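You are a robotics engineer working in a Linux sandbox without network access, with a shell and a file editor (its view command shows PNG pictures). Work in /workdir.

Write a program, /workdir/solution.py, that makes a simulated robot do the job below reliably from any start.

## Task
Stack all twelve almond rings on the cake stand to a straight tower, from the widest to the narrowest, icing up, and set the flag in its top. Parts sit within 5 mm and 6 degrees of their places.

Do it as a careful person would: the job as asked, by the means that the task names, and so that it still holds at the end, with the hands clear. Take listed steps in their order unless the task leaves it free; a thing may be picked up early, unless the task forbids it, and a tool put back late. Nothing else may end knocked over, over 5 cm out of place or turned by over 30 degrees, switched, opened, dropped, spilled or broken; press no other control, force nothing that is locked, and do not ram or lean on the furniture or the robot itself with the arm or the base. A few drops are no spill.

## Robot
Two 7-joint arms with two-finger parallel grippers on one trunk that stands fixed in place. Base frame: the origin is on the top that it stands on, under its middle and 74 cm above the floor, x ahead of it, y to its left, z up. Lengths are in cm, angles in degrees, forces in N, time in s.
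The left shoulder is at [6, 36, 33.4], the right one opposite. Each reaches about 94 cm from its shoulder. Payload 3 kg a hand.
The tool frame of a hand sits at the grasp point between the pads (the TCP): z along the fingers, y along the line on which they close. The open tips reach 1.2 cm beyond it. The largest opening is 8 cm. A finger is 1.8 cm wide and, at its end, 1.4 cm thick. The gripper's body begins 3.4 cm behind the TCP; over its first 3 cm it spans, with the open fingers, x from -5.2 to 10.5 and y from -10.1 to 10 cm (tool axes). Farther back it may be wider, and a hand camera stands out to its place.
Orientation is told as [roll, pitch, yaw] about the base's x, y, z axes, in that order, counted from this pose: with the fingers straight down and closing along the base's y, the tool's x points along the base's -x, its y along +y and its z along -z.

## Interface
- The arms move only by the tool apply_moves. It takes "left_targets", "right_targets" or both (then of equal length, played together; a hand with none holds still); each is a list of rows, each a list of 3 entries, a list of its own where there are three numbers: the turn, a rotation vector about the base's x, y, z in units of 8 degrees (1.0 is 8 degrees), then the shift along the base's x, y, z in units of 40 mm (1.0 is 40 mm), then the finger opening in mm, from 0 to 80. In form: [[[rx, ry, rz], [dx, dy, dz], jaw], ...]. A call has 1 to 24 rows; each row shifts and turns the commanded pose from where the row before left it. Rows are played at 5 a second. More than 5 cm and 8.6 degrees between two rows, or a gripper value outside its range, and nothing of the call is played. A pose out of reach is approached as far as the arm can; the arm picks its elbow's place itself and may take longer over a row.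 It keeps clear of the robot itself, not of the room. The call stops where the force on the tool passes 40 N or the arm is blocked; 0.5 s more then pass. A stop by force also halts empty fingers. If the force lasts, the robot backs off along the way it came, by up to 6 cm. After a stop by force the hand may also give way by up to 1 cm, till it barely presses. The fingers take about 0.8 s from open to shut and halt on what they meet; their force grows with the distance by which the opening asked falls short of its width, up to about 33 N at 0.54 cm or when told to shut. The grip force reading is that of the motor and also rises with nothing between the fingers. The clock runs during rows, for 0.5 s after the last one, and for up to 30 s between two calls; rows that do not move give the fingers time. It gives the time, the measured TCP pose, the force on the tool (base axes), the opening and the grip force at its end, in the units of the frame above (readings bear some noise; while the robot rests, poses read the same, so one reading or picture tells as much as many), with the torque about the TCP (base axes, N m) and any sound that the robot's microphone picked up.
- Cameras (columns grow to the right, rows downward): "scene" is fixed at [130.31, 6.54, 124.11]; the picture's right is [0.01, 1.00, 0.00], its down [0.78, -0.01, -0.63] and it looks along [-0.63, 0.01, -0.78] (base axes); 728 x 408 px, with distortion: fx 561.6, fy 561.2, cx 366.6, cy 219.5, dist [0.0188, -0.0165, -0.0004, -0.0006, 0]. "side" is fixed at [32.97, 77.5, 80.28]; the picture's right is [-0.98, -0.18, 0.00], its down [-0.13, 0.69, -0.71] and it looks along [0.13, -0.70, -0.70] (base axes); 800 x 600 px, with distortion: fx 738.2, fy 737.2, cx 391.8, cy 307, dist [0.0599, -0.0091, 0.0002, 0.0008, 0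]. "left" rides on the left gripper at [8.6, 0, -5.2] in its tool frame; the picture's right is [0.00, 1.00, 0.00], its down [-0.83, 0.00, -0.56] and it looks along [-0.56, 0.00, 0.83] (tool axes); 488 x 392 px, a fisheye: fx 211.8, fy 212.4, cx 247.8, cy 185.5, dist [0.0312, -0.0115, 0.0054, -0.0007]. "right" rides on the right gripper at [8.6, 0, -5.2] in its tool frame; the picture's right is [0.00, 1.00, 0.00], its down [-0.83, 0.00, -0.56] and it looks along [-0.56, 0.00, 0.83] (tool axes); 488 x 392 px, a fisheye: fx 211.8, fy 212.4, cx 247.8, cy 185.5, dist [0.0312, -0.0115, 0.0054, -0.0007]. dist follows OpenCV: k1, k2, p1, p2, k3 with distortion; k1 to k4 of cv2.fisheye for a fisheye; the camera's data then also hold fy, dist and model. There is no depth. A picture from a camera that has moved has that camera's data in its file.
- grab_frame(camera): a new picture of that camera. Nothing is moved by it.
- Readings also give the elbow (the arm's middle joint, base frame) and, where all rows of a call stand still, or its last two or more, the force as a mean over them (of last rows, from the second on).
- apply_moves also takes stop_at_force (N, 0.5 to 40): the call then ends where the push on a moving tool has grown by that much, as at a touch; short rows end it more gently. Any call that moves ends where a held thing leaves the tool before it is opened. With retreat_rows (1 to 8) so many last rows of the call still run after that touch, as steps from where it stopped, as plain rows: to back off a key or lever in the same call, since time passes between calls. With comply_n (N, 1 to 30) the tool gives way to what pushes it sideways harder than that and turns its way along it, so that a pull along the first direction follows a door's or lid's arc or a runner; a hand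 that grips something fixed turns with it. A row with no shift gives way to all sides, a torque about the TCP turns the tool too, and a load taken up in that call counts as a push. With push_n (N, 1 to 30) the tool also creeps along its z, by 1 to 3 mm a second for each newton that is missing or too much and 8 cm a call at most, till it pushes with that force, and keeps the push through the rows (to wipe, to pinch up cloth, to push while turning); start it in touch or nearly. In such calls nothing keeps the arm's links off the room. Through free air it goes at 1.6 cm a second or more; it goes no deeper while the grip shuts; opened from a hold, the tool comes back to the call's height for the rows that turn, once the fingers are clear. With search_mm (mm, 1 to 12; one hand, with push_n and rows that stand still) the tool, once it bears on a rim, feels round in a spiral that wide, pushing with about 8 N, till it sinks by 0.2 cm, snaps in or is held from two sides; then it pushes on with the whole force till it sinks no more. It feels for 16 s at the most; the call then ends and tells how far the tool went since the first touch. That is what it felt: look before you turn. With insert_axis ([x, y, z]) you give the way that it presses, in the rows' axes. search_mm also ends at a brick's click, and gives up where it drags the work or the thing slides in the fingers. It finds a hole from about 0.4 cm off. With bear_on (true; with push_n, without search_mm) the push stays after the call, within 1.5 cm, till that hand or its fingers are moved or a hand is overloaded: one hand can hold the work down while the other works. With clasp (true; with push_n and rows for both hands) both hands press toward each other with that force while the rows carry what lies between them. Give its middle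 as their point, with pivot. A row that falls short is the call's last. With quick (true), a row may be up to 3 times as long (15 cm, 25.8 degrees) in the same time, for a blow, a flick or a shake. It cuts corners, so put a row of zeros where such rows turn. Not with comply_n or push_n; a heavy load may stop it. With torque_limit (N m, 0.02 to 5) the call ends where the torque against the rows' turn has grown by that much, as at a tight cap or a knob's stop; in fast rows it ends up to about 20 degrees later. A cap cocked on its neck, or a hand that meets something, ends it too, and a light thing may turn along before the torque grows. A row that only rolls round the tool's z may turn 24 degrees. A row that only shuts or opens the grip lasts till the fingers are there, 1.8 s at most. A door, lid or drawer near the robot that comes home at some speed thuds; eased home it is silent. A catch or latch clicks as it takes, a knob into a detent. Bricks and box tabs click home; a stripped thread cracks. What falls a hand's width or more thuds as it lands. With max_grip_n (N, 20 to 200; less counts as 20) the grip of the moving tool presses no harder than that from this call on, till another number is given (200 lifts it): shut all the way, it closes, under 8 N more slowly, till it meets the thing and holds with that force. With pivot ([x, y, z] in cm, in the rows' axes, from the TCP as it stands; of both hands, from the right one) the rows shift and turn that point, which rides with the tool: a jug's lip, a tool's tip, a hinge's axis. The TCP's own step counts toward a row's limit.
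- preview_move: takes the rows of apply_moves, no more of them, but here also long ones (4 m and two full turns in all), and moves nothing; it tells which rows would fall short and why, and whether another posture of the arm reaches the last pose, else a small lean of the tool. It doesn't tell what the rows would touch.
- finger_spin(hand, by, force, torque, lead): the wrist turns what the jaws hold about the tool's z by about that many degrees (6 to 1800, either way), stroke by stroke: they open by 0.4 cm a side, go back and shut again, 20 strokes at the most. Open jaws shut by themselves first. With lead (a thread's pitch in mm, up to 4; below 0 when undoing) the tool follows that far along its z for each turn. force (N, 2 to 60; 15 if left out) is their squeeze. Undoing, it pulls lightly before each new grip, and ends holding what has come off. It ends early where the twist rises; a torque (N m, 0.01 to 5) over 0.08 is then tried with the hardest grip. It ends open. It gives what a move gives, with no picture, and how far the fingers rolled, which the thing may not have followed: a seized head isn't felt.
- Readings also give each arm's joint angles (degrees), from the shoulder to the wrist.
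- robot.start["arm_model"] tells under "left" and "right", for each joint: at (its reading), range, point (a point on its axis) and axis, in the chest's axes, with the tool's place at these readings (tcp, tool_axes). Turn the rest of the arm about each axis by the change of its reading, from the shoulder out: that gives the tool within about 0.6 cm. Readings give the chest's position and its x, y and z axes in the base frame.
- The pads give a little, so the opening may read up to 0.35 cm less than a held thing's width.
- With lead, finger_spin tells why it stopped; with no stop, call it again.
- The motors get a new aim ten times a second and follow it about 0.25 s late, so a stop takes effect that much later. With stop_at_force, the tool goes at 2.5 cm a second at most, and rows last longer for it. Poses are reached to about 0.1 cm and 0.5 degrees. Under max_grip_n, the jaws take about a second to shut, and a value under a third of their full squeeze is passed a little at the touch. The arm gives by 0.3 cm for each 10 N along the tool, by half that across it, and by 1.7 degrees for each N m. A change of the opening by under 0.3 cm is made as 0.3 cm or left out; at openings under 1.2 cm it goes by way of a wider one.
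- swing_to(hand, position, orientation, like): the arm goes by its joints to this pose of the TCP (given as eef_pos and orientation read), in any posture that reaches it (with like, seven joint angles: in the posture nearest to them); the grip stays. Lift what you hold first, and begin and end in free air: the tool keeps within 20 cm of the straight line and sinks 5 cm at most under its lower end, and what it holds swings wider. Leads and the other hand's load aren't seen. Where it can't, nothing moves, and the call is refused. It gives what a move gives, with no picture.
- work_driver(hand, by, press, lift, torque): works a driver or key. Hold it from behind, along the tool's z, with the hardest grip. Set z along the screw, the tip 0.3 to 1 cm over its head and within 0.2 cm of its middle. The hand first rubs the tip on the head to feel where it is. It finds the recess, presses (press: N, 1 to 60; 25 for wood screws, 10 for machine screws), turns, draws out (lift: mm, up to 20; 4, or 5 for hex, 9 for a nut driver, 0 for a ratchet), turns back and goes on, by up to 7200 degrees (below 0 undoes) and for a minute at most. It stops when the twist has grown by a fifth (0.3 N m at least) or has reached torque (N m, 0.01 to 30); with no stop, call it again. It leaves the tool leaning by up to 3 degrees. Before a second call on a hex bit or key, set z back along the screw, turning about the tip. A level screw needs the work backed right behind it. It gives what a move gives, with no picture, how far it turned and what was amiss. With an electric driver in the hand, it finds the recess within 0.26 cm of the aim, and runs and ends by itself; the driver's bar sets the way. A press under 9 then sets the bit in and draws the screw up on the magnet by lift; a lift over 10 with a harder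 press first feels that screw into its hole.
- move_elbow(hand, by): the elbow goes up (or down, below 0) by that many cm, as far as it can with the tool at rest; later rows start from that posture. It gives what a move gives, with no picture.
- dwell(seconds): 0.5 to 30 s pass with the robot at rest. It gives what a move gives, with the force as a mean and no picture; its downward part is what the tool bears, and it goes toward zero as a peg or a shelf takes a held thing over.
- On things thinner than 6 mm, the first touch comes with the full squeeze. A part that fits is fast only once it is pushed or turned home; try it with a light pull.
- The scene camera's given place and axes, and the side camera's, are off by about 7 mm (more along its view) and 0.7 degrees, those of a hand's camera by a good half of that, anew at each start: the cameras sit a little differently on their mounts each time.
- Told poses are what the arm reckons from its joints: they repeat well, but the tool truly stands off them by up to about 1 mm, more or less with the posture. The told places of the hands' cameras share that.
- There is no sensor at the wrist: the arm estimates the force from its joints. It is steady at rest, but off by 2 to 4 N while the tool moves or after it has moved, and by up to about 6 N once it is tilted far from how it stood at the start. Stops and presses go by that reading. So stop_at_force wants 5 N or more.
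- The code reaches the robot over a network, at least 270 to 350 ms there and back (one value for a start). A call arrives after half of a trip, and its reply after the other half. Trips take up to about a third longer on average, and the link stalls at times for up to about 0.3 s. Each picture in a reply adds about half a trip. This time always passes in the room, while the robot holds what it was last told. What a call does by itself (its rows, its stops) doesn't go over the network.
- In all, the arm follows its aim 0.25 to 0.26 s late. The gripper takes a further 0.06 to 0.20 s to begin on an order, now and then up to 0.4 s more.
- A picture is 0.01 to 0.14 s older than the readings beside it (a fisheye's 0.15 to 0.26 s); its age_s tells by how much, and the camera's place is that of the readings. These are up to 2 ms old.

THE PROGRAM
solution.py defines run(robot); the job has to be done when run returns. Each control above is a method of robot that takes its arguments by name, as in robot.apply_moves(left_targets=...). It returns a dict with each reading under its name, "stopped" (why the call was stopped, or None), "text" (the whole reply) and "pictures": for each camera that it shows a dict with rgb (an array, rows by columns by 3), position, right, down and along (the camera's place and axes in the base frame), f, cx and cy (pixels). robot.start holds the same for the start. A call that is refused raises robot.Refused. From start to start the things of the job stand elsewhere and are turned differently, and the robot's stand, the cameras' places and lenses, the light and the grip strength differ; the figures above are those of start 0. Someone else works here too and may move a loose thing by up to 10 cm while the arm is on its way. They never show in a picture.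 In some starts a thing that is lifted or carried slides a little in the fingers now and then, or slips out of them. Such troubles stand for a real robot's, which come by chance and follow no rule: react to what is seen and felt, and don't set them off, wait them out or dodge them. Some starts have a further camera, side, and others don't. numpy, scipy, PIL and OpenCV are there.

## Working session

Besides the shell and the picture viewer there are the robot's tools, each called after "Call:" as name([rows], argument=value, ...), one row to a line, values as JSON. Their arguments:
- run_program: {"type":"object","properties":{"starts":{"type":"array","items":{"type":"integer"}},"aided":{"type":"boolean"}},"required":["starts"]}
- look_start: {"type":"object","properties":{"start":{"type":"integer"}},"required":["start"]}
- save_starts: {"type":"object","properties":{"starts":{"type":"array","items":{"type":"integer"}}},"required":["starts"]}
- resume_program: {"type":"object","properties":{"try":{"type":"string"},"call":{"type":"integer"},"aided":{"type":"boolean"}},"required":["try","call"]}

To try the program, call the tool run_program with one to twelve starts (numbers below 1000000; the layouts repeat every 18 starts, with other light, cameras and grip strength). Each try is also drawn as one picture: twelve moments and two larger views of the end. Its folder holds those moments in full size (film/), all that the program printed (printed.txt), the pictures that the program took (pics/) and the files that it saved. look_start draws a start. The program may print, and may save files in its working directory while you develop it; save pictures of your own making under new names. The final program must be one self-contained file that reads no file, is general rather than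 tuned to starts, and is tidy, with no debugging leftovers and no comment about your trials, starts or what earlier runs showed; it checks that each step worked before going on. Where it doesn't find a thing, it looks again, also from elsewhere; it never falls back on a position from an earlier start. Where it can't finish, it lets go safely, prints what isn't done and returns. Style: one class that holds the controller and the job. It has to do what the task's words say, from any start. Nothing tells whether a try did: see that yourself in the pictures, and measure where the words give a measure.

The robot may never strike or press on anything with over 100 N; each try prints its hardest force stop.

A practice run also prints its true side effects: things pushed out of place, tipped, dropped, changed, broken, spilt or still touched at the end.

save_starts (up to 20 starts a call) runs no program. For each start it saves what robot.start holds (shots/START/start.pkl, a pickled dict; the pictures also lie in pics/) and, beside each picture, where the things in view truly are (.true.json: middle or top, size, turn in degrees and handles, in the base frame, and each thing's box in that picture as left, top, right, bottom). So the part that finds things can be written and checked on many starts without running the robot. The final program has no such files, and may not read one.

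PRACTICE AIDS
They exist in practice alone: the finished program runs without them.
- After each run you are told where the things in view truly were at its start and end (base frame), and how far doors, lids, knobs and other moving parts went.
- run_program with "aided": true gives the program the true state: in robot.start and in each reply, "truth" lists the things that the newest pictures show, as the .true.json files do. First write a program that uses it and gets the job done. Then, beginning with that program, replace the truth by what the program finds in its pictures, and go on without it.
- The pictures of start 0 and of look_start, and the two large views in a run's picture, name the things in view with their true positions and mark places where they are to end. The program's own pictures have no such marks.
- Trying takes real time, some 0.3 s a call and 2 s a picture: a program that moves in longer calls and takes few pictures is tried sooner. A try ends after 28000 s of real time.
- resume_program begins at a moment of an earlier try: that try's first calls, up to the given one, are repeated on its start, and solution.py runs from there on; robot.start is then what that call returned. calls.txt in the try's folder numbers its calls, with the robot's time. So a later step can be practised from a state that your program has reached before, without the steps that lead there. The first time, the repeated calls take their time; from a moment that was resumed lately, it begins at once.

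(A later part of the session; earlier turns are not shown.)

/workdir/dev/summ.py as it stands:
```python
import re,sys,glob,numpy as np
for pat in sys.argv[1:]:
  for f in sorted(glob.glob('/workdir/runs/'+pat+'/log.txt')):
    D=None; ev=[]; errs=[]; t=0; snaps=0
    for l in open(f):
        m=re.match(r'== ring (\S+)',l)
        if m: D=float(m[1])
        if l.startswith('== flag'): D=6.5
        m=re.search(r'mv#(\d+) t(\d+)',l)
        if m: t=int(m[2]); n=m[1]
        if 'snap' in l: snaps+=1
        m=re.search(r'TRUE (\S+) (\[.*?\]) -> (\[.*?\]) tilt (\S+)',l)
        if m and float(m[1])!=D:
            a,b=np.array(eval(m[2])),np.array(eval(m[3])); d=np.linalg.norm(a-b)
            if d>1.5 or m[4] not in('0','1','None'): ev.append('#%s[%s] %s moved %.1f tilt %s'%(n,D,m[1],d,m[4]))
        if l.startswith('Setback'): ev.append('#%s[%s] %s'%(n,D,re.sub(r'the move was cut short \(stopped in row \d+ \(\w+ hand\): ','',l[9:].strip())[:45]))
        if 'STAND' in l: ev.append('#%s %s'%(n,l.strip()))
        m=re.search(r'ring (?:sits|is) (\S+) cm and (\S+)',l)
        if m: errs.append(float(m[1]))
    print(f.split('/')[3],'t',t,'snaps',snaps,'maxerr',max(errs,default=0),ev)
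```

Call:
run_program(starts=[31,37,38,39,40,41,42,43,44,45,46,47], aided=true)

```text
start 31: the program ran to its end; ended at 494 s after 312 calls; force stops 0; side effects: none; picture: runs/060_start31/film.png
truly, at the start (base frame, cm): china cake stand middle [36.2, 11.8, 1.7], turned 46.0 degrees; almond ring middle [7.5, -15.7, 1.1], turned 50.0 degrees; almond ring middle [58.4, 38.2, 1.1], turned 84.0 degrees; almond ring middle [27.3, -13.5, 1.1], turned 124.0 degrees; almond ring middle [59.9, 18.6, 1.1], turned 158.0 degrees; almond ring middle [70.4, 29.0, 1.1], turned -165.0 degrees; almond ring middle [16.2, -2.7, 1.1], turned -125.0 degrees; almond ring middle [46.1, 28.1, 1.1], turned -52.0 degrees; almond ring middle [18.0, -27.1, 1.1], turned -51.0 degrees; almond ring middle [7.5, -15.7, 1.1], turned -14.0 degrees; almond ring middle [58.4, 38.2, 1.1], turned 20.0 degrees; almond ring middle [27.3, -13.5, 1.1], turned 60.0 degrees; almond ring middle [59.9, 18.6, 1.1], turned 94.0 degrees; marzipan top with flag middle [51.0, 20.5, 4.2], turned 57.0 degrees; almond ring tray middle [58.6, 28.3, 0.7], turned 47.0 degrees
truly, at the end (base frame, cm): china cake stand middle [36.2, 11.8, 1.7], turned 46.0 degrees; almond ring middle [36.2, 11.8, 4.1], turned 94.0 degrees; almond ring middle [36.2, 11.8, 5.4], turned 38.0 degrees; almond ring middle [36.2, 11.8, 6.7], turned 155.0 degrees; almond ring middle [36.2, 11.8, 8.0], turned 132.0 degrees; almond ring middle [36.2, 11.9, 9.3], turned 168.0 degrees; almond ring middle [36.1, 11.8, 10.5], turned -88.0 degrees; almond ring middle [36.1, 11.7, 11.8], turned -79.0 degrees; almond ring middle [36.1, 11.8, 13.1], turned -78.0 degrees; almond ring middle [36.2, 11.8, 14.4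], turned 8.0 degrees; almond ring middle [36.1, 11.7, 15.7], turned -21.0 degrees; almond ring middle [36.1, 11.7, 17.0], turned 92.0 degrees; almond ring middle [36.2, 11.7, 18.3], turned 75.0 degrees; marzipan top with flag middle [37.3, 12.9, 21.8], turned 45.0 degrees; almond ring tray middle [58.6, 28.3, 0.7], turned 47.0 degrees
Setback: the move was cut short (stopped in row 3 (left hand): the held thing left the tool; the commanded pose is now the measured one).
The flag is 23.68 cm and 0.2 degrees off its place.
The flag is 0.30 cm and 1.0 degrees off its place.
The tower stands and the flag is set.

start 37: the program ran to its end; ended at 460 s after 290 calls; force stops 0; side effects: none; picture: runs/060_start37/film.png
truly, at the start (base frame, cm): china cake stand middle [37.1, 6.7, 1.7], turned 45.0 degrees; almond ring middle [9.5, -14.3, 1.1], turned 46.0 degrees; almond ring middle [59.5, 33.8, 1.1], turned 79.0 degrees; almond ring middle [29.4, -13.6, 1.1], turned 120.0 degrees; almond ring middle [59.2, 14.1, 1.1], turned 153.0 degrees; almond ring middle [70.6, 23.5, 1.1], turned -170.0 degrees; almond ring middle [19.2, -2.0, 1.1], turned -129.0 degrees; almond ring middle [47.6, 25.8, 1.1], turned -96.0 degrees; almond ring middle [19.2, -26.5, 1.1], turned -55.0 degrees; almond ring middle [9.5, -14.3, 1.1], turned -18.0 degrees; almond ring middle [59.5, 33.8, 1.1], turned 15.0 degrees; almond ring middle [29.4, -13.6, 1.1], turned 56.0 degrees; almond ring middle [59.2, 14.1, 1.1], turned 89.0 degrees; marzipan top with flag middle [50.4, 16.9, 4.2], turned 52.0 degrees; almond ring tray middle [58.7, 23.9, 0.7], turned 42.0 degrees; almond ring sheet middle [19.0, -14.0, 0.4], turned 46.0 degrees
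truly, at the end (base frame, cm): china cake stand middle [37.1, 6.7, 1.7], turned 45.0 degrees; almond ring middle [37.1, 6.7, 4.1], turned 90.0 degrees; almond ring middle [37.0, 6.7, 5.4], turned -7.0 degrees; almond ring middle [37.0, 6.7, 6.7], turned 136.0 degrees; almond ring middle [37.1, 6.7, 8.0], turned 134.0 degrees; almond ring middle [37.0, 6.7, 9.3], turned 154.0 degrees; almond ring middle [37.1, 6.7, 10.5], turned -89.0 degrees; almond ring middle [37.0, 6.7, 11.8], turned -129.0 degrees; almond ring middle [37.1, 6.7, 13.1], turned -17.0 degrees; almond ring middle [37.1, 6.7, 14.4], turned 32.0 degrees; almond ring middle [37.1, 6.7, 15.7], turned -30.0 degrees; almond ring middle [37.0, 6.7, 17.0], turned 77.0 degrees; almond ring middle [37.1, 6.7, 18.3], turned 130.0 degrees; marzipan top with flag middle [38.2, 7.8, 21.8], turned 44.0 degrees; almond ring sheet middle [19.0, -14.0, 0.4], turned 46.0 degrees; almond ring tray middle [58.7, 23.9, 0.7], turned 42.0 degrees
The flag is 23.14 cm and 0.6 degrees off its place.
The flag is 0.23 cm and 0.9 degrees off its place.
The tower stands and the flag is set.

start 38: the program ran to its end; ended at 550 s after 345 calls; force stops 0; side effects: none; picture: runs/060_start38/film.png
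truly, at the start (base frame, cm): china cake stand middle [37.8, 6.5, 1.7], turned 43.0 degrees; almond ring middle [10.5, -18.1, 1.1], turned 52.0 degrees; almond ring middle [61.8, 35.1, 1.1], turned 79.0 degrees; almond ring middle [30.2, -15.4, 1.1], turned 126.0 degrees; almond ring middle [61.4, 15.4, 1.1], turned 153.0 degrees; almond ring middle [72.9, 24.8, 1.1], turned -170.0 degrees; almond ring middle [18.9, -4.9, 1.1], turned -123.0 degrees; almond ring middle [49.9, 27.1, 1.1], turned -96.0 degrees; almond ring middle [21.3, -29.2, 1.1], turned -49.0 degrees; almond ring middle [10.5, -18.1, 1.1], turned -12.0 degrees; almond ring middle [61.8, 35.1, 1.1], turned 15.0 degrees; almond ring middle [30.2, -15.4, 1.1], turned 62.0 degrees; almond ring middle [61.4, 15.4, 1.1], turned 89.0 degrees; marzipan top with flag middle [52.7, 18.1, 4.2], turned 52.0 degrees; almond ring tray middle [61.0, 25.2, 0.7], turned 42.0 degrees
truly, at the end (base frame, cm): china cake stand middle [37.8, 6.5, 1.7], turned 43.0 degrees; almond ring middle [37.8, 6.5, 4.1], turned 95.0 degrees; almond ring middle [37.8, 6.6, 5.4], turned 42.0 degrees; almond ring middle [37.8, 6.5, 6.7], turned 150.0 degrees; almond ring middle [37.8, 6.5, 8.0], turned 139.0 degrees; almond ring middle [37.9, 6.5, 9.3], turned 162.0 degrees; almond ring middle [37.9, 6.6, 10.5], turned -82.0 degrees; almond ring middle [37.8, 6.5, 11.8], turned -120.0 degrees; almond ring middle [37.8, 6.5, 13.1], turned -19.0 degrees; almond ring middle [37.9, 6.4, 14.4], turned 30.0 degrees; almond ring middle [37.8, 6.4, 15.7], turned -30.0 degrees; almond ring middle [37.8, 6.5, 17.0], turned 77.0 degrees; almond ring middle [37.6, 6.6, 18.3], turned 69.0 degrees; marzipan top with flag middle [39.1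, 7.3, 21.8], turned 30.0 degrees; almond ring sheet middle [19.9, -16.9, 0.4], turned 52.0 degrees
The flag is 24.56 cm and 1.2 degrees off its place.
Setback: the flag isn't in the fingers.
The flag is 0.35 cm and 2.5 degrees off its place.
The flag is 0.26 cm and 1.3 degrees off its place.
The tower stands and the flag is set.

start 39: the program ran to its end; ended at 471 s after 294 calls; force stops 0; side effects: none; picture: runs/060_start39/film.png
truly, at the start (base frame, cm): china cake stand middle [37.1, 6.7, 1.7], turned 45.0 degrees; almond ring middle [9.3, -14.8, 1.1], turned 48.0 degrees; almond ring middle [60.9, 35.9, 1.1], turned 75.0 degrees; almond ring middle [29.2, -13.4, 1.1], turned 122.0 degrees; almond ring middle [59.1, 16.3, 1.1], turned 149.0 degrees; almond ring middle [71.1, 24.9, 1.1], turned -174.0 degrees; almond ring middle [18.6, -2.2, 1.1], turned -127.0 degrees; almond ring middle [48.4, 28.8, 1.1], turned -100.0 degrees; almond ring middle [19.4, -24.9, 1.1], turned 165.0 degrees; almond ring middle [9.3, -14.8, 1.1], turned -16.0 degrees; almond ring middle [60.9, 35.9, 1.1], turned 11.0 degrees; almond ring middle [29.2, -13.4, 1.1], turned 58.0 degrees; almond ring middle [59.1, 16.3, 1.1], turned 85.0 degrees; marzipan top with flag middle [50.5, 19.7, 4.2], turned 48.0 degrees; almond ring tray middle [59.3, 26.1, 0.7], turned 38.0 degrees
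truly, at the end (base frame, cm): china cake stand middle [37.1, 6.7, 1.7], turned 45.0 degrees; almond ring middle [37.1, 6.7, 4.1], turned 80.0 degrees; almond ring middle [37.2, 6.7, 5.4], turned 8.0 degrees; almond ring middle [37.2, 6.7, 6.7], turned 140.0 degrees; almond ring middle [37.2, 6.7, 8.0], turned 119.0 degrees; almond ring middle [37.2, 6.7, 9.3], turned 150.0 degrees; almond ring middle [37.1, 6.8, 10.5], turned -77.0 degrees; almond ring middle [37.2, 6.6, 11.8], turned -133.0 degrees; almond ring middle [37.1, 6.6, 13.1], turned 177.0 degrees; almond ring middle [37.1, 6.8, 14.4], turned 33.0 degrees; almond ring middle [37.1, 6.7, 15.7], turned -30.0 degrees; almond ring middle [37.1, 6.8, 17.0], turned 77.0 degrees; almond ring middle [37.1, 6.6, 18.3], turned 60.0 degrees; marzipan top with flag middle [38.6, 7.5, 21.8], turned 30.0 degrees; almond ring sheet middle [18.8, -14.2, 0.4], turned 48.0 degrees; almond ring tray middle [59.3, 26.1, 0.7], turned 38.0 degrees
The flag is 24.42 cm and 0.0 degrees off its place.
The flag is 0.05 cm and 0.8 degrees off its place.
The tower stands and the flag is set.

start 40: the program ran to its end; ended at 461 s after 289 calls; force stops 0; side effects: none; picture: runs/060_start40/film.png
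truly, at the start (base frame, cm): china cake stand middle [37.9, 6.4, 1.7], turned 50.0 degrees; almond ring middle [8.6, -15.4, 1.1], turned 48.0 degrees; almond ring middle [60.0, 36.7, 1.1], turned 81.0 degrees; almond ring middle [28.5, -13.9, 1.1], turned 122.0 degrees; almond ring middle [60.4, 17.1, 1.1], turned 155.0 degrees; almond ring middle [71.5, 27.0, 1.1], turned -168.0 degrees; almond ring middle [17.8, -2.7, 1.1], turned -127.0 degrees; almond ring middle [48.4, 28.3, 1.1], turned -94.0 degrees; almond ring middle [18.8, -29.2, 1.1], turned 118.0 degrees; almond ring middle [8.6, -15.4, 1.1], turned -16.0 degrees; almond ring middle [60.0, 36.7, 1.1], turned 17.0 degrees; almond ring middle [28.5, -13.9, 1.1], turned 58.0 degrees; almond ring middle [60.4, 17.1, 1.1], turned 91.0 degrees; marzipan top with flag middle [51.6, 19.5, 4.2], turned 54.0 degrees; almond ring tray middle [59.6, 26.9, 0.7], turned 44.0 degrees
truly, at the end (base frame, cm): china cake stand middle [37.9, 6.4, 1.7], turned 50.0 degrees; almond ring middle [37.9, 6.4, 4.1], turned 139.0 degrees; almond ring middle [37.9, 6.3, 5.4], turned 37.0 degrees; almond ring middle [38.0, 6.5, 6.7], turned 161.0 degrees; almond ring middle [37.9, 6.4, 8.0], turned 126.0 degrees; almond ring middle [37.9, 6.4, 9.3], turned 161.0 degrees; almond ring middle [37.9, 6.4, 10.5], turned -75.0 degrees; almond ring middle [37.9, 6.3, 11.8], turned -133.0 degrees; almond ring middle [38.0, 6.3, 13.1], turned 147.0 degrees; almond ring middle [38.0, 6.3, 14.4], turned 27.0 degrees; almond ring middle [37.9, 6.4, 15.7], turned -25.0 degrees; almond ring middle [37.9, 6.4, 17.0], turned 81.0 degrees; almond ring middle [37.9, 6.3, 18.3], turned 70.0 degrees; marzipan top with flag middle [39.1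, 7.4, 21.8], turned 43.0 degrees; almond ring sheet middle [18.0, -14.8, 0.4], turned 48.0 degrees
The flag is 24.60 cm and 0.8 degrees off its place.
The flag is 0.23 cm and 1.3 degrees off its place.
The tower stands and the flag is set.

start 41: the program ran to its end; ended at 539 s after 332 calls; force stops 0; side effects: none; picture: runs/060_start41/film.png
truly, at the start (base frame, cm): china cake stand middle [36.3, 5.8, 1.7], turned 46.0 degrees; almond ring middle [10.1, -17.7, 1.1], turned 46.0 degrees; almond ring middle [57.8, 37.4, 1.1], turned 87.0 degrees; almond ring middle [30.0, -16.9, 1.1], turned 120.0 degrees; almond ring middle [60.4, 17.9, 1.1], turned 161.0 degrees; almond ring middle [70.3, 28.9, 1.1], turned -162.0 degrees; almond ring middle [19.7, -5.4, 1.1], turned -129.0 degrees; almond ring middle [47.3, 27.7, 1.1], turned -88.0 degrees; almond ring middle [19.8, -29.8, 1.1], turned -55.0 degrees; almond ring middle [10.1, -17.7, 1.1], turned -18.0 degrees; almond ring middle [57.8, 37.4, 1.1], turned 23.0 degrees; almond ring middle [30.0, -16.9, 1.1], turned 56.0 degrees; almond ring middle [60.4, 17.9, 1.1], turned 97.0 degrees; marzipan top with flag middle [51.3, 19.3, 4.2], turned 60.0 degrees; almond ring tray middle [58.5, 27.5, 0.7], turned 50.0 degrees; almond ring sheet middle [19.5, -17.4, 0.4], turned 46.0 degrees
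truly, at the end (base frame, cm): china cake stand middle [36.3, 5.8, 1.7], turned 46.0 degrees; almond ring middle [36.3, 5.9, 4.1], turned 80.0 degrees; almond ring middle [36.4, 5.8, 5.4], turned 45.0 degrees; almond ring middle [36.3, 5.9, 6.7], turned 139.0 degrees; almond ring middle [36.2, 5.7, 8.0], turned 143.0 degrees; almond ring middle [36.3, 5.8, 9.3], turned 154.0 degrees; almond ring middle [36.4, 5.8, 10.5], turned -102.0 degrees; almond ring middle [36.2, 5.8, 11.8], turned -118.0 degrees; almond ring middle [36.3, 5.8, 13.1], turned -28.0 degrees; almond ring middle [36.3, 5.8, 14.4], turned 22.0 degrees; almond ring middle [36.3, 5.8, 15.7], turned -19.0 degrees; almond ring middle [36.4, 5.7, 17.0], turned 82.0 degrees; almond ring middle [36.3, 5.9, 18.3], turned 70.0 degrees; marzipan top with flag middle [37.5, 6.9, 21.8], turned 43.0 degrees; almond ring tray middle [58.5, 27.5, 0.7], turned 50.0 degrees; almond ring sheet middle [19.5, -17.4, 0.4], turned 46.0 degrees
The flag is 25.67 cm and 1.0 degrees off its place.
The flag is 0.47 cm and 0.9 degrees off its place.
The tower stands and the flag is set.

start 42: the program ran to its end; ended at 532 s after 324 calls; force stops 0; side effects: none; picture: runs/060_start42/film.png
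truly, at the start (base frame, cm): china cake stand middle [37.1, 6.7, 1.7], turned 45.0 degrees; almond ring middle [8.8, -15.1, 1.1], turned 47.0 degrees; almond ring middle [57.5, 37.3, 1.1], turned 90.0 degrees; almond ring middle [28.8, -13.9, 1.1], turned 121.0 degrees; almond ring middle [61.1, 17.9, 1.1], turned 164.0 degrees; almond ring middle [70.4, 29.4, 1.1], turned -159.0 degrees; almond ring middle [17.0, -2.4, 1.1], turned 62.0 degrees; almond ring middle [47.4, 27.1, 1.1], turned -85.0 degrees; almond ring middle [18.8, -27.0, 1.1], turned -54.0 degrees; almond ring middle [8.8, -15.1, 1.1], turned -17.0 degrees; almond ring middle [57.5, 37.3, 1.1], turned 26.0 degrees; almond ring middle [28.8, -13.9, 1.1], turned 57.0 degrees; almond ring middle [61.1, 17.9, 1.1], turned 100.0 degrees; marzipan top with flag middle [51.9, 18.9, 4.2], turned 63.0 degrees; almond ring tray middle [58.7, 27.4, 0.7], turned 53.0 degrees
truly, at the end (base frame, cm): china cake stand middle [37.1, 6.7, 1.7], turned 45.0 degrees; almond ring middle [37.1, 6.7, 4.1], turned 61.0 degrees; almond ring middle [37.1, 6.6, 5.4], turned 51.0 degrees; almond ring middle [37.2, 6.7, 6.7], turned 139.0 degrees; almond ring middle [37.1, 6.7, 8.0], turned 141.0 degrees; almond ring middle [37.2, 6.6, 9.3], turned 155.0 degrees; almond ring middle [37.1, 6.7, 10.5], turned 113.0 degrees; almond ring middle [37.1, 6.7, 11.8], turned -120.0 degrees; almond ring middle [37.2, 6.6, 13.1], turned -21.0 degrees; almond ring middle [37.2, 6.7, 14.4], turned 22.0 degrees; almond ring middle [37.1, 6.6, 15.7], turned -20.0 degrees; almond ring middle [37.1, 6.7, 17.0], turned 72.0 degrees; almond ring middle [37.1, 6.7, 18.3], turned 70.0 degrees; marzipan top with flag middle [38.4, 7.9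, 21.8], turned 43.0 degrees; almond ring sheet middle [18.3, -14.6, 0.4], turned 47.0 degrees
The flag is 24.95 cm and 0.7 degrees off its place.
The flag is 0.08 cm and 0.4 degrees off its place.
The tower stands and the flag is set.

start 43: the program ran to its end; ended at 483 s after 294 calls; force stops 0; side effects: none; picture: runs/060_start43/film.png
truly, at the start (base frame, cm): china cake stand middle [38.4, 6.0, 1.7], turned 48.0 degrees; almond ring middle [9.2, -13.2, 1.1], turned 45.0 degrees; almond ring middle [58.7, 35.4, 1.1], turned 90.0 degrees; almond ring middle [29.1, -12.9, 1.1], turned 119.0 degrees; almond ring middle [62.0, 16.0, 1.1], turned 164.0 degrees; almond ring middle [71.5, 27.3, 1.1], turned -159.0 degrees; almond ring middle [19.2, -1.1, 1.1], turned -130.0 degrees; almond ring middle [48.5, 25.3, 1.1], turned -85.0 degrees; almond ring middle [18.2, -28.1, 1.1], turned -19.0 degrees; almond ring middle [9.2, -13.2, 1.1], turned -19.0 degrees; almond ring middle [58.7, 35.4, 1.1], turned 26.0 degrees; almond ring middle [29.1, -12.9, 1.1], turned 55.0 degrees; almond ring middle [62.0, 16.0, 1.1], turned 100.0 degrees; marzipan top with flag middle [52.9, 17.0, 4.2], turned 63.0 degrees; almond ring tray middle [59.8, 25.5, 0.7], turned 53.0 degrees
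truly, at the end (base frame, cm): china cake stand middle [38.4, 6.0, 1.7], turned 48.0 degrees; almond ring middle [38.4, 5.9, 4.1], turned 109.0 degrees; almond ring middle [38.3, 5.9, 5.4], turned 69.0 degrees; almond ring middle [38.4, 5.9, 6.7], turned 150.0 degrees; almond ring middle [38.4, 6.0, 8.0], turned 142.0 degrees; almond ring middle [38.4, 5.9, 9.3], turned 170.0 degrees; almond ring middle [38.4, 6.0, 10.5], turned -99.0 degrees; almond ring middle [38.4, 5.9, 11.8], turned -115.0 degrees; almond ring middle [38.4, 5.9, 13.1], turned 15.0 degrees; almond ring middle [38.4, 5.9, 14.4], turned 18.0 degrees; almond ring middle [38.4, 5.8, 15.7], turned -15.0 degrees; almond ring middle [38.4, 5.9, 17.0], turned 73.0 degrees; almond ring middle [38.4, 5.9, 18.3], turned 70.0 degrees; marzipan top with flag middle [39.6, 7.1, 21.8], turned 46.0 degrees; almond ring sheet middle [18.7, -13.1, 0.4], turned 45.0 degrees; almond ring tray middle [59.8, 25.5, 0.7], turned 53.0 degrees
truly, parts that move: pink cake box left front ear turns from 90 (shut) to 0 (open) degrees: -0 at the start, -0 to -0 on the way, -0 at the end; pink cake box right front ear turns from 90 (shut) to 0 (open) degrees: -0 at the start, -0 to -0 on the way, -0 at the end
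The flag is 24.39 cm and 0.4 degrees off its place.
The flag is 0.08 cm and 0.7 degrees off its place.
The tower stands and the flag is set.

start 44: the program ran to its end; ended at 448 s after 290 calls; force stops 0; side effects: none; picture: runs/060_start44/film.png
truly, at the start (base frame, cm): china cake stand middle [37.1, 6.7, 1.7], turned 45.0 degrees; almond ring middle [9.1, -16.1, 1.1], turned 51.0 degrees; almond ring middle [63.4, 34.4, 1.1], turned 69.0 degrees; almond ring middle [28.9, -13.7, 1.1], turned 125.0 degrees; almond ring middle [59.8, 15.1, 1.1], turned 143.0 degrees; almond ring middle [72.6, 22.5, 1.1], turned -180.0 degrees; almond ring middle [17.8, -3.0, 1.1], turned -124.0 degrees; almond ring middle [50.3, 28.5, 1.1], turned -106.0 degrees; almond ring middle [19.3, -24.2, 1.1], turned 148.0 degrees; almond ring middle [9.1, -16.1, 1.1], turned -13.0 degrees; almond ring middle [63.4, 34.4, 1.1], turned 5.0 degrees; almond ring middle [28.9, -13.7, 1.1], turned 61.0 degrees; almond ring middle [59.8, 15.1, 1.1], turned 79.0 degrees; marzipan top with flag middle [51.6, 19.2, 4.2], turned 42.0 degrees; almond ring tray middle [60.9, 24.8, 0.7], turned 32.0 degrees
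truly, at the end (base frame, cm): china cake stand middle [37.1, 6.7, 1.7], turned 45.0 degrees; almond ring middle [37.1, 6.7, 4.1], turned 100.0 degrees; almond ring middle [37.1, 6.7, 5.4], turned 37.0 degrees; almond ring middle [37.1, 6.8, 6.7], turned 141.0 degrees; almond ring middle [37.1, 6.7, 8.0], turned 118.0 degrees; almond ring middle [37.1, 6.7, 9.3], turned 140.0 degrees; almond ring middle [37.1, 6.8, 10.5], turned -66.0 degrees; almond ring middle [37.1, 6.8, 11.8], turned -135.0 degrees; almond ring middle [37.1, 6.6, 13.1], turned 157.0 degrees; almond ring middle [37.2, 6.7, 14.4], turned 30.0 degrees; almond ring middle [37.1, 6.6, 15.7], turned -36.0 degrees; almond ring middle [37.1, 6.7, 17.0], turned 87.0 degrees; almond ring middle [37.1, 6.7, 18.3], turned 51.0 degrees; marzipan top with flag middle [38.4, 7.4, 21.8], turned 27.0 degrees; almond ring sheet middle [18.6, -15.0, 0.4], turned 51.0 degrees
The flag is 24.81 cm and 1.0 degrees off its place.
The flag is 0.29 cm and 1.2 degrees off its place.
The tower stands and the flag is set.

start 45: the program ran to its end; ended at 541 s after 328 calls; force stops 0; side effects: none; picture: runs/060_start45/film.png
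truly, at the start (base frame, cm): china cake stand middle [38.9, 6.6, 1.7], turned 51.0 degrees; almond ring middle [11.1, -17.5, 1.1], turned 49.0 degrees; almond ring middle [59.3, 37.1, 1.1], turned 90.0 degrees; almond ring middle [30.9, -15.8, 1.1], turned 123.0 degrees; almond ring middle [62.8, 17.7, 1.1], turned 164.0 degrees; almond ring middle [72.1, 29.2, 1.1], turned -159.0 degrees; almond ring middle [20.1, -4.7, 1.1], turned -126.0 degrees; almond ring middle [49.2, 26.9, 1.1], turned -85.0 degrees; almond ring middle [23.2, -29.5, 1.1], turned -141.0 degrees; almond ring middle [11.1, -17.5, 1.1], turned -15.0 degrees; almond ring middle [59.3, 37.1, 1.1], turned 26.0 degrees; almond ring middle [30.9, -15.8, 1.1], turned 59.0 degrees; almond ring middle [62.8, 17.7, 1.1], turned 100.0 degrees; marzipan top with flag middle [53.7, 18.7, 4.2], turned 63.0 degrees; almond ring tray middle [60.4, 27.2, 0.7], turned 53.0 degrees; almond ring sheet middle [20.5, -16.8, 0.4], turned 49.0 degrees
truly, at the end (base frame, cm): china cake stand middle [38.9, 6.6, 1.7], turned 51.0 degrees; almond ring middle [39.0, 6.6, 4.1], turned 109.0 degrees; almond ring middle [38.9, 6.7, 5.4], turned 47.0 degrees; almond ring middle [39.0, 6.5, 6.7], turned 145.0 degrees; almond ring middle [38.9, 6.6, 8.0], turned 147.0 degrees; almond ring middle [39.0, 6.6, 9.3], turned 159.0 degrees; almond ring middle [38.9, 6.6, 10.5], turned -118.0 degrees; almond ring middle [38.8, 6.5, 11.8], turned -114.0 degrees; almond ring middle [38.9, 6.6, 13.1], turned -102.0 degrees; almond ring middle [38.9, 6.6, 14.4], turned 32.0 degrees; almond ring middle [38.9, 6.6, 15.7], turned -20.0 degrees; almond ring middle [38.9, 6.6, 17.0], turned 77.0 degrees; almond ring middle [38.9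, 6.7, 18.3], turned 70.0 degrees; marzipan top with flag middle [40.1, 7.8, 21.8], turned 45.0 degrees; almond ring sheet middle [20.5, -16.8, 0.4], turned 49.0 degrees
The flag is 24.83 cm and 0.5 degrees off its place.
The flag is 0.12 cm and 0.4 degrees off its place.
The tower stands and the flag is set.

start 46: the program ran to its end; ended at 517 s after 317 calls; force stops 0; side effects: none; picture: runs/060_start46/film.png
truly, at the start (base frame, cm): china cake stand middle [37.1, 6.7, 1.7], turned 45.0 degrees; almond ring middle [9.5, -16.1, 1.1], turned 50.0 degrees; almond ring middle [58.3, 35.0, 1.1], turned 92.0 degrees; almond ring middle [29.3, -14.0, 1.1], turned 124.0 degrees; almond ring middle [62.6, 15.8, 1.1], turned 166.0 degrees; almond ring middle [71.5, 27.7, 1.1], turned -157.0 degrees; almond ring middle [18.3, -3.1, 1.1], turned -125.0 degrees; almond ring middle [48.6, 24.5, 1.1], turned -83.0 degrees; almond ring middle [18.5, -29.1, 1.1], turned -116.0 degrees; almond ring middle [9.5, -16.1, 1.1], turned -14.0 degrees; almond ring middle [58.3, 35.0, 1.1], turned 28.0 degrees; almond ring middle [29.3, -14.0, 1.1], turned 60.0 degrees; almond ring middle [62.6, 15.8, 1.1], turned 102.0 degrees; marzipan top with flag middle [53.4, 16.4, 4.2], turned 65.0 degrees; almond ring tray middle [59.8, 25.2, 0.7], turned 55.0 degrees
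truly, at the end (base frame, cm): china cake stand middle [37.1, 6.7, 1.7], turned 45.0 degrees; almond ring middle [37.2, 6.7, 4.1], turned 100.0 degrees; almond ring middle [37.1, 6.8, 5.4], turned 48.0 degrees; almond ring middle [37.1, 6.7, 6.7], turned 141.0 degrees; almond ring middle [37.2, 6.7, 8.0], turned 143.0 degrees; almond ring middle [37.2, 6.7, 9.3], turned 163.0 degrees; almond ring middle [37.1, 6.7, 10.5], turned -79.0 degrees; almond ring middle [37.1, 6.7, 11.8], turned -103.0 degrees; almond ring middle [37.2, 6.6, 13.1], turned -82.0 degrees; almond ring middle [37.2, 6.6, 14.4], turned 31.0 degrees; almond ring middle [37.2, 6.6, 15.7], turned -15.0 degrees; almond ring middle [37.2, 6.7, 17.0], turned 88.0 degrees; almond ring middle [37.2, 6.6, 18.3], turned 84.0 degrees; marzipan top with flag middle [38.3, 7.8, 21.8], turned 45.0 degrees; almond ring sheet middle [18.9, -15.2, 0.4], turned 50.0 degrees
The flag is 24.98 cm and 0.6 degrees off its place.
The flag is 0.14 cm and 1.3 degrees off its place.
The tower stands and the flag is set.

start 47: the program ran to its end; ended at 504 s after 321 calls; force stops 0; side effects: none; picture: runs/060_start47/film.png
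truly, at the start (base frame, cm): china cake stand middle [38.3, 5.6, 1.7], turned -129.0 degrees; almond ring middle [9.6, -17.3, 1.1], turned 49.0 degrees; almond ring middle [62.6, 36.4, 1.1], turned 74.0 degrees; almond ring middle [29.5, -15.4, 1.1], turned 123.0 degrees; almond ring middle [60.6, 16.8, 1.1], turned 148.0 degrees; almond ring middle [72.8, 25.2, 1.1], turned -175.0 degrees; almond ring middle [18.6, -4.5, 1.1], turned -126.0 degrees; almond ring middle [50.1, 29.4, 1.1], turned -101.0 degrees; almond ring middle [21.5, -28.1, 1.1], turned 28.0 degrees; almond ring middle [9.6, -17.3, 1.1], turned -15.0 degrees; almond ring middle [62.6, 36.4, 1.1], turned 10.0 degrees; almond ring middle [29.5, -15.4, 1.1], turned 59.0 degrees; almond ring middle [60.6, 16.8, 1.1], turned 84.0 degrees; marzipan top with flag middle [52.2, 20.3, 4.2], turned 47.0 degrees; almond ring tray middle [61.0, 26.6, 0.7], turned 37.0 degrees; almond ring sheet middle [19.1, -16.5, 0.4], turned 49.0 degrees
truly, at the end (base frame, cm): china cake stand middle [38.3, 5.6, 1.7], turned -129.0 degrees; almond ring middle [38.3, 5.6, 4.1], turned 115.0 degrees; almond ring middle [38.3, 5.7, 5.4], turned 36.0 degrees; almond ring middle [38.3, 5.7, 6.7], turned 145.0 degrees; almond ring middle [38.3, 5.6, 8.0], turned 118.0 degrees; almond ring middle [38.3, 5.6, 9.3], turned 150.0 degrees; almond ring middle [38.3, 5.7, 10.5], turned -92.0 degrees; almond ring middle [38.2, 5.6, 11.8], turned -132.0 degrees; almond ring middle [38.3, 5.6, 13.1], turned 57.0 degrees; almond ring middle [38.3, 5.5, 14.4], turned 17.0 degrees; almond ring middle [38.4, 5.6, 15.7], turned -36.0 degrees; almond ring middle [38.3, 5.6, 17.0], turned 72.0 degrees; almond ring middle [38.2,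 5.7, 18.3], turned 54.0 degrees; marzipan top with flag middle [39.7, 6.4, 21.8], turned 28.0 degrees; almond ring sheet middle [19.1, -16.5, 0.4], turned 49.0 degrees
truly, parts that move: pink cake box left front ear turns from 90 (shut) to 0 (open) degrees: -0 at the start, -0 to -0 on the way, -0 at the end
The flag is 25.46 cm and 0.6 degrees off its place.
The flag is 0.16 cm and 0.8 degrees off its place.
The tower stands and the flag is set.
```

```bash
cd /workdir && python3 dev/summ.py '060_*'; awk '/== flag/{f=1} f' runs/060_start38/log.txt | cut -c1-190 | head -60
```

```text
060_start31 t 494 snaps 84 maxerr 0.18 ['#254[5.2] the held thing left the tool; the commanded p']
060_start37 t 459 snaps 79 maxerr 0.13 []
060_start38 t 549 snaps 95 maxerr 0.14 ["#305[6.5] the flag isn't in the fingers."]
060_start39 t 471 snaps 79 maxerr 0.14 []
060_start40 t 460 snaps 79 maxerr 0.1 []
060_start41 t 538 snaps 88 maxerr 0.22 []
060_start42 t 531 snaps 79 maxerr 0.13 []
060_start43 t 482 snaps 79 maxerr 0.18 []
060_start44 t 447 snaps 79 maxerr 0.17 []
060_start45 t 541 snaps 88 maxerr 0.13 []
060_start46 t 516 snaps 84 maxerr 0.24 []
060_start47 t 503 snaps 83 maxerr 0.17 []
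== flag [[0.61, -0.79, 0.0, 51.54], [0.79, 0.61, 0.0, 16.92], [-0.0, 0.0, 1.0, 2.05]]
      mv#296 t469 24 [51.57, 16.98, 11.26] [-0.1, 0.0, -127.6] w 2.62 0.0 F [-1.0, 1.4, -0.5] q [-39, 28, 58, 136, -42, 36, -75] pv 1
      mv#297 t470 1 [51.56, 16.98, 11.26] [-0.1, 0.0, -127.5] w 2.62 0.0 F [-1.0, 1.4, -0.5] q [-39, 28, 58, 136, -42, 36, -75] pv 0
      snap 83 ['pick_flag', 'see_marzipan']
      mv#299 t474 12 [51.71, 17.14, 6.6] [-0.1, 0.0, -127.5] w 2.62 0.0 F [0.3, 1.5, -0.5] q [-32, 34, 49, 134, -50, 33, -70] pv 0
      mv#300 t477 4 [51.71, 17.13, 6.58] [-0.1, 0.0, -127.5] w 0.26 1.4 F [0.5, 1.2, -0.5] q [-32, 34, 49, 134, -50, 33, -70] pv 0
      TRUE 6.5 [52.6, 18.2, 4.2] -> [52.6, 18.3, 7.2] tilt 0 yaw 50.0
      mv#301 t479 5 [51.69, 17.18, 9.58] [-0.1, 0.1, -127.5] w 0.26 0.7 F [0.3, 0.7, -2.6] q [-36, 30, 54, 135, -45, 35, -74] pv 0
      snap 84 ['see_held_flag', 'see_marzipan']
      TRUE 6.5 [52.6, 18.3, 7.1] -> [52.6, 18.2, 23.2] tilt 1 yaw 49.0
      mv#303 t482 6 [51.66, 17.1, 26.42] [-0.1, 0.0, -127.5] w 0.26 0.3 F [-0.9, -0.5, -1.1] q [-78, 20, 103, 133, -24, 54, -87] pv 0
      TRUE 6.5 [52.6, 18.2, 23.2] -> [39.1, 7.2, 23.3] tilt 1 yaw 26.0
      mv#305 t485 10 [37.81, 6.53, 26.55] [-0.2, 0.2, -150.1] w 0.24 0.5 F [-0.8, 1.1, -3.5] q [-76, 28, 121, 144, -30, 55, -85] pv 1
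      snap 85 ['see_held_flag', 'see_marzipan']
Setback: the flag isn't in the fingers.
      TRUE 6.5 [39.1, 7.2, 23.3] -> [39.1, 7.2, 21.8] tilt 1 yaw 26.0
      mv#307 t488 4 [37.82, 6.53, 26.55] [-0.2, 0.2, -150.1] w 2.55 0.0 F [-0.9, 1.1, -3.2] q [-76, 28, 121, 144, -30, 55, -85] pv 0
      mv#308 t489 3 [37.82, 6.53, 26.54] [-0.2, 0.2, -150.1] w 3.06 0.1 F [-0.8, 1.1, -3.3] q [-76, 28, 121, 144, -30, 55, -85] pv 0
      mv#309 t491 5 [37.81, 6.55, 32.56] [-0.2, 0.1, -150.1] w 3.06 0.0 F [-0.7, 1.1, -3.6] q [-79, 32, 127, 139, -28, 66, -85] pv 0
      mv#311 t495 15 [38.05, 0.24, 28.2] [0.0, 20.0, -88.0] w 3.06 0.3 F [-1.5, 1.3, -0.4] q [-77, -2, 130, 123, -11, 73, -31] pv 1
      snap 86 ['check_tower', 'look_down_at']
    check_tower find_ring 0.67 (array([37.67,  6.64, 18.23]), np.float64(1.8))
      mv#314 t499 4 [38.09, 0.36, 27.39] [0.0, 20.0, -88.0] w 3.06 0.0 F [-1.2, 2.4, 0.3] q [-77, -2, 129, 124, -10, 72, -32] pv 1
      snap 87 ['search', 'look_down_at']
      seen  | stand [37.8  6.5] | flag (array([37.6,  6.5, 20.8]), 23, 0.13)
      mv#317 t503 9 [38.33, 9.01, 34.22] [-0.1, -0.1, -107.6] w 3.06 0.2 F [0.5, 0.4, -0.5] q [-87, 34, 132, 139, -26, 68, -46] pv 1
      snap 88 ['measure_flag', 'look_at']
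      mv#320 t508 18 [35.27, 7.8, 34.22] [-0.1, 0.0, -27.7] w 3.06 0.2 F [-0.3, 0.5, -1.0] q [-96, 32, 143, 142, -20, 66, 33] pv 1
      snap 89 ['measure_flag', 'look_at']
The flag is 0.35 cm and 2.5 degrees off its place.
== flag [[0.9, -0.44, 0.0, 37.46], [0.44, 0.9, -0.0, 6.6], [-0.0, 0.0, 1.0, 19.53]]
      mv#323 t515 24 [37.38, 6.68, 28.71] [0.2, -0.2, -154.0] w 2.55 0.0 F [-0.9, 0.5, -0.9] q [-68, 41, 116, 142, -41, 66, -80] pv 1
      mv#324 t516 1 [37.39, 6.68, 28.71] [0.2, -0.2, -153.9] w 2.55 0.0 F [-0.9, 0.5, -0.9] q [-68, 41, 116, 142, -41, 66, -80] pv 0
      snap 90 ['pick_flag', 'see_marzipan']
      mv#326 t520 12 [37.83, 6.74, 24.27] [0.2, -0.2, -153.9] w 2.55 0.1 F [-0.4, -0.2, 0.3] q [-65, 38, 109, 144, -43, 58, -80] pv 0
      mv#327 t523 4 [37.83, 6.74, 24.26] [0.2, -0.2, -153.9] w 0.73 0.1 F [-0.4, -0.2, 0.3] q [-65, 38, 109, 144, -43, 58, -80] pv 0
      mv#328 t525 2 [37.83, 6.74, 24.25] [0.2, -0.2, -153.9] w 2.55 0.0 F [-0.4, -0.2, 0.3] q [-65, 38, 109, 144, -43, 58, -80] pv 0
      mv#329 t528 4 [37.83, 6.77, 24.32] [0.2, -0.2, -153.9] w 0.24 4.0 F [0.2, 0.0, 1.0] q [-65, 38, 109, 144, -43, 58, -80] pv 0
      TRUE 6.5 [39.0, 7.4, 21.8] -> [39.1, 7.4, 24.7] tilt 0 yaw 26.0
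      mv#330 t529 5 [37.86, 6.76, 27.25] [0.2, -0.2, -153.9] w 0.24 3.6 F [0.0, 0.3, -3.0] q [-67, 40, 113, 142, -41, 63, -80] pv 0
      snap 91 ['see_held_flag', 'see_marzipan']
      mv#332 t531 2 [37.86, 6.75, 27.25] [0.2, -0.2, -153.9] w 0.24 3.8 F [0.0, 0.3, -3.0] q [-67, 40, 113, 142, -41, 63, -80] pv 0
      TRUE 6.5 [39.1, 7.4, 24.7] -> [39.1, 7.3, 24.2] tilt 0 yaw 30.0
      mv#334 t533 4 [37.97, 6.62, 26.65] [0.2, -0.2, -150.1] w 0.24 3.8 F [0.4, 0.3, -1.2] q [-67, 39, 112, 142, -41, 62, -77] pv 1
      snap 92 ['see_held_flag', 'see_marzipan']
      TRUE 6.5 [39.1, 7.3, 24.2] -> [39.1, 7.3, 23.0] tilt 0 yaw 30.0
      mv#336 t535 3 [37.96, 6.56, 25.5] [0.2, -0.2, -150.1] w 0.24 3.7 F [0.5, 0.2, -0.8] q [-66, 38, 110, 143, -42, 60, -76] pv 0
      TRUE 6.5 [39.1, 7.3, 23.0] -> [39.1, 7.2, 21.8] tilt 0 yaw 30.0
      mv#337 t537 6 [37.97, 6.56, 24.31] [0.2, -0.2, -150.1] w 0.24 3.6 F [-0.6, 0.2, 1.3] q [-65, 37, 109, 144, -42, 57, -77] pv 0
      mv#338 t539 4 [37.96, 6.56, 24.19] [0.2, -0.2, -150.1] w 2.55 0.1 F [-0.4, 0.0, -0.6] q [-65, 36, 108, 144, -42, 57, -76] pv 0
      mv#339 t541 5 [37.94, 6.6, 29.27] [0.2, -0.2, -150.1] w 2.55 0.0 F [-1.0, 0.0, -2.3] q [-68, 40, 116, 141, -40, 66, -77] pv 0
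      mv#341 t544 11 [38.27, 9.13, 33.09] [0.0, -0.2, -100.1] w 2.55 0.0 F [-0.6, 0.7, -2.8] q [-82, 37, 128, 140, -31, 68, -35] pv 1
      snap 93 ['measure_flag', 'look_at']
      mv#344 t549 18 [35.4, 7.47, 33.08] [-0.1, -0.1, -20.4] w 2.55 0.0 F [-0.2, 0.4, -2.0] q [-97, 30, 144, 143, -19, 63, 40] pv 1
      snap 94 ['measure_flag', 'look_at']
The flag is 0.26 cm and 1.3 degrees off its place.
The tower stands and the flag is set.
cpu 39.69528037
```

```bash
cd /workdir && for f in runs/049_*/log.txt runs/059_*/log.txt runs/060_*/log.txt; do echo -n "$(echo $f | cut -d/ -f2): "; awk '/== flag/{f=1} f' $f | grep -o ' w 0\.[0-9]* [0-9.]*' | tr '\n' ';' | sed 's/ w //g' | cut -c1-150; echo; done | grep -v '^$'
```

```text
049_start17: 0.25 4.2;0.25 4.5;0.25 4.2;0.25 4.0;0.25 3.6;
049_start19: 0.27 2.0;0.27 1.3;0.27 1.4;0.27 0.9;0.27 0.8;
049_start20: 0.25 0.3;0.25 0.8;0.25 0.9;0.25 0.6;0.25 1.3;0.25 1.5;0.25 1.5;0.25 1.6;0.25 0.6;
049_start21: 0.4 0.1;0.37 0.2;0.25 4.0;0.25 4.1;0.25 4.2;0.25 4.1;0.25 3.9;
049_start30: 0.26 2.6;0.26 2.4;0.26 2.4;0.26 2.1;0.26 2.7;
049_start9: 0.3 0.1;0.38 0.0;0.33 0.0;0.3 0.0;0.4 0.1;0.4 0.0;0.4 0.0;0.38 0.1;0.33 0.1;0.25 1.8;0.25 2.2;0.25 1.6;0.25 1.9;0.25 1.7;0.25 1.6;0.25 1.9;0.28 1.9;0.
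059_start31: 0.25 2.9;0.25 3.1;0.25 3.6;0.25 3.3;0.25 3.4;0.25 3.5;
059_start32: 0.26 2.2;0.26 1.6;0.26 1.7;0.26 1.9;0.26 1.7;0.26 2.0;
059_start33: 0.26 1.5;0.26 1.7;0.26 1.7;0.26 1.8;0.26 1.4;0.26 1.5;
059_start34: 0.26 3.0;0.26 2.6;0.26 2.2;0.26 2.8;0.26 3.1;0.26 2.5;
059_start35: 0.49 0.1;0.26 2.6;0.26 2.8;0.26 2.6;0.26 2.4;0.26 3.0;0.26 2.4;
059_start36: 0.3 0.0;0.26 2.0;0.26 1.1;0.26 1.2;0.26 1.0;0.26 1.6;0.26 1.1;
060_start31: 0.27 0.1;0.25 0.0;0.25 5.6;0.25 5.1;0.25 5.7;0.25 6.0;0.25 4.9;0.25 5.6;
060_start37: 0.25 2.4;0.25 1.9;0.25 2.0;0.25 2.5;0.25 2.3;0.26 2.4;
060_start38: 0.26 1.4;0.26 0.7;0.26 0.3;0.24 0.5;0.73 0.1;0.24 4.0;0.24 3.6;0.24 3.8;0.24 3.8;0.24 3.7;0.24 3.6;
060_start39: 0.31 0.0;0.26 0.1;0.26 3.2;0.26 2.9;0.26 2.2;0.26 2.3;0.26 2.5;0.26 3.1;
060_start40: 0.26 4.1;0.26 4.3;0.26 4.6;0.26 3.8;0.26 4.5;0.26 4.4;
060_start41: 0.31 0.2;0.4 0.1;0.37 0.0;0.33 0.0;0.26 0.8;0.26 0.8;0.26 1.0;0.29 0.0;0.24 6.2;0.24 6.5;0.24 6.4;0.24 6.5;0.24 6.9;0.24 6.8;
060_start42: 0.26 0.2;0.26 0.8;0.46 0.0;0.26 0.5;0.46 0.0;0.31 0.0;0.4 0.1;0.37 0.1;0.51 0.1;0.44 0.1;0.51 0.0;0.24 1.1;0.46 0.1;0.29 0.1;0.81 0.0;0.24 2.1;0.24 2.
060_start43: 0.26 0.1;0.32 0.1;0.26 2.5;0.26 2.2;0.26 2.5;0.26 2.6;0.26 2.5;0.26 2.2;
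060_start44: 0.26 1.8;0.26 2.2;0.26 1.7;0.26 1.7;0.26 2.0;0.26 1.6;
060_start45: 0.38 0.1;0.3 0.0;0.34 0.0;0.3 0.1;0.3 0.0;0.27 6.6;0.27 6.4;0.27 6.3;0.27 5.8;0.27 6.2;0.27 6.2;
060_start46: 0.31 0.1;0.27 0.3;0.48 0.1;0.31 0.0;0.27 1.4;0.27 1.9;0.27 1.5;0.27 1.4;0.27 1.9;0.27 1.8;
060_start47: 0.43 0.0;0.26 0.5;0.48 0.1;0.26 2.0;0.26 2.3;0.26 2.4;0.26 2.3;0.26 2.4;0.26 2.3;
```

```bash
cd /workdir && awk '/== flag/{f=1} f' runs/060_start42/log.txt | cut -c1-110 | head -24; grep -n "" runs/060_start42/calls.txt | sed -n '272,284p' | cut -c1-200; cat dev/restore.py; ls dev/e*.py | tr '\n' ' '
```

```text
== flag [[0.44, -0.9, 0.0, 51.09], [0.9, 0.44, 0.0, 17.36], [-0.0, 0.0, 1.0, 1.95]]
      mv#270 t421 24 [51.05, 17.42, 11.22] [-0.1, -0.1, -116.0] w 2.64 0.0 F [0.1, -0.9, 0.0] q [26, 13, -4, 1
      mv#271 t422 1 [51.05, 17.42, 11.23] [-0.1, -0.1, -116.0] w 2.64 0.0 F [0.1, -0.7, 0.0] q [26, 13, -4, 14
      snap 74 ['pick_flag', 'see_marzipan']
      mv#273 t426 11 [51.11, 17.57, 6.4] [-0.1, -0.1, -116.0] w 2.64 0.1 F [-0.7, -1.3, -0.1] q [25, 20, -3, 1
      mv#274 t432 4 [51.11, 17.57, 6.4] [-0.1, -0.1, -116.0] w 0.26 0.2 F [-0.6, -1.4, -0.1] q [25, 20, -3, 13
      mv#275 t434 2 [51.11, 17.56, 6.4] [-0.1, -0.1, -116.0] w 2.57 0.0 F [-0.5, -1.2, -0.3] q [25, 20, -3, 13
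      mv#276 t437 4 [51.11, 17.57, 6.39] [-0.1, -0.1, -116.0] w 0.26 0.8 F [-0.9, -1.3, -0.4] q [25, 20, -3, 1
      mv#277 t438 2 [51.11, 17.57, 6.39] [-0.1, -0.1, -116.0] w 2.55 0.1 F [-0.5, -1.2, -0.3] q [25, 20, -3, 1
      mv#278 t441 4 [51.12, 17.57, 6.38] [-0.1, -0.1, -116.0] w 0.46 0.0 F [-1.0, -1.4, 0.0] q [25, 20, -3, 13
      mv#279 t443 2 [51.12, 17.57, 6.37] [-0.1, -0.1, -116.0] w 2.55 0.0 F [-0.9, -1.3, -0.2] q [25, 20, -3, 1
      mv#280 t446 4 [51.12, 17.57, 6.36] [-0.1, -0.1, -116.0] w 1.1 0.2 F [-0.8, -1.3, -0.1] q [25, 20, -3, 13
      mv#281 t447 2 [51.12, 17.57, 6.36] [-0.1, -0.1, -116.0] w 2.64 0.1 F [-1.0, -1.4, -0.2] q [25, 20, -3, 1
      mv#282 t450 4 [51.12, 17.57, 6.36] [-0.1, -0.1, -116.0] w 0.26 0.5 F [-1.0, -1.1, 0.0] q [25, 20, -3, 13
      mv#283 t452 2 [51.12, 17.57, 6.35] [-0.1, -0.1, -116.0] w 2.55 0.1 F [-0.8, -1.2, -0.2] q [25, 20, -3, 1
      mv#284 t455 4 [51.12, 17.57, 6.38] [-0.1, -0.1, -116.0] w 0.46 0.0 F [0.5, -1.4, 0.0] q [25, 20, -3, 139
      mv#285 t456 2 [51.12, 17.58, 6.38] [-0.1, -0.1, -116.0] w 2.55 0.0 F [0.3, -1.1, 0.0] q [25, 20, -3, 139
      mv#286 t459 4 [51.12, 17.58, 6.37] [-0.1, -0.1, -116.0] w 1.17 0.0 F [0.6, -1.2, -0.2] q [25, 20, -3, 13
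      mv#287 t460 2 [51.12, 17.57, 6.36] [-0.1, -0.1, -116.0] w 2.62 0.1 F [0.4, -1.2, 0.0] q [25, 20, -3, 139
      mv#288 t463 4 [51.12, 17.58, 6.35] [-0.1, -0.1, -116.0] w 0.31 0.0 F [0.5, -1.1, -0.1] q [25, 20, -3, 13
      mv#289 t464 2 [51.13, 17.58, 6.35] [-0.1, -0.1, -116.0] w 2.62 0.0 F [0.0, -1.2, -0.1] q [25, 20, -3, 13
      mv#290 t468 4 [51.12, 17.58, 6.39] [-0.1, -0.1, -116.0] w 0.4 0.1 F [-0.4, -1.0, -1.8] q [25, 20, -3, 13
      mv#291 t469 2 [51.12, 17.58, 6.39] [-0.1, -0.1, -116.0] w 2.6 0.0 F [-0.4, -0.9, -1.6] q [25, 20, -3, 13
      mv#292 t472 4 [51.12, 17.58, 6.38] [-0.1, -0.1, -116.0] w 0.37 0.1 F [-0.3, -1.0, -1.6] q [25, 20, -3, 1
272:272 422.4 s grab_frame
273:273 425.6 s apply_moves
274:274 432.0 s apply_moves
275:275 433.6 s apply_moves
276:276 436.8 s apply_moves
277:277 438.4 s apply_moves
278:278 441.2 s apply_moves
279:279 442.7 s apply_moves
280:280 445.5 s apply_moves
281:281 447.1 s apply_moves
282:282 450.3 s apply_moves
283:283 451.9 s apply_moves
284:284 454.6 s apply_moves
def restore(robot, run, n):
    import pickle
    d = pickle.load(open(f'/workdir/runs/{run}/snap{n:03d}.pkl', 'rb'))
    if 'arm_model' not in robot.start: robot.start['arm_model'] = pickle.load(open('/workdir/shots/17/start.pkl', 'rb'))['arm_model']
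    spy = Spy(robot); s = spy.job = DevBuilder(spy); s.use(d['cam']); s.mounts[d['cam']] = d['mount']; s.stand, s.tower = d['stand'], d['tower']
    if d['load']: s.load = SimpleNamespace(**{'freed_at': 2.6, **d['load']}); s.opening = 0.25
    return s
dev/e10.py dev/e11.py dev/e12.py dev/e13.py dev/e14.py dev/e15.py dev/e16.py dev/e17.py dev/e18.py dev/e19.py dev/e20.py dev/e21.py dev/e22.py dev/e23.py dev/e24.py dev/e9.py 
```

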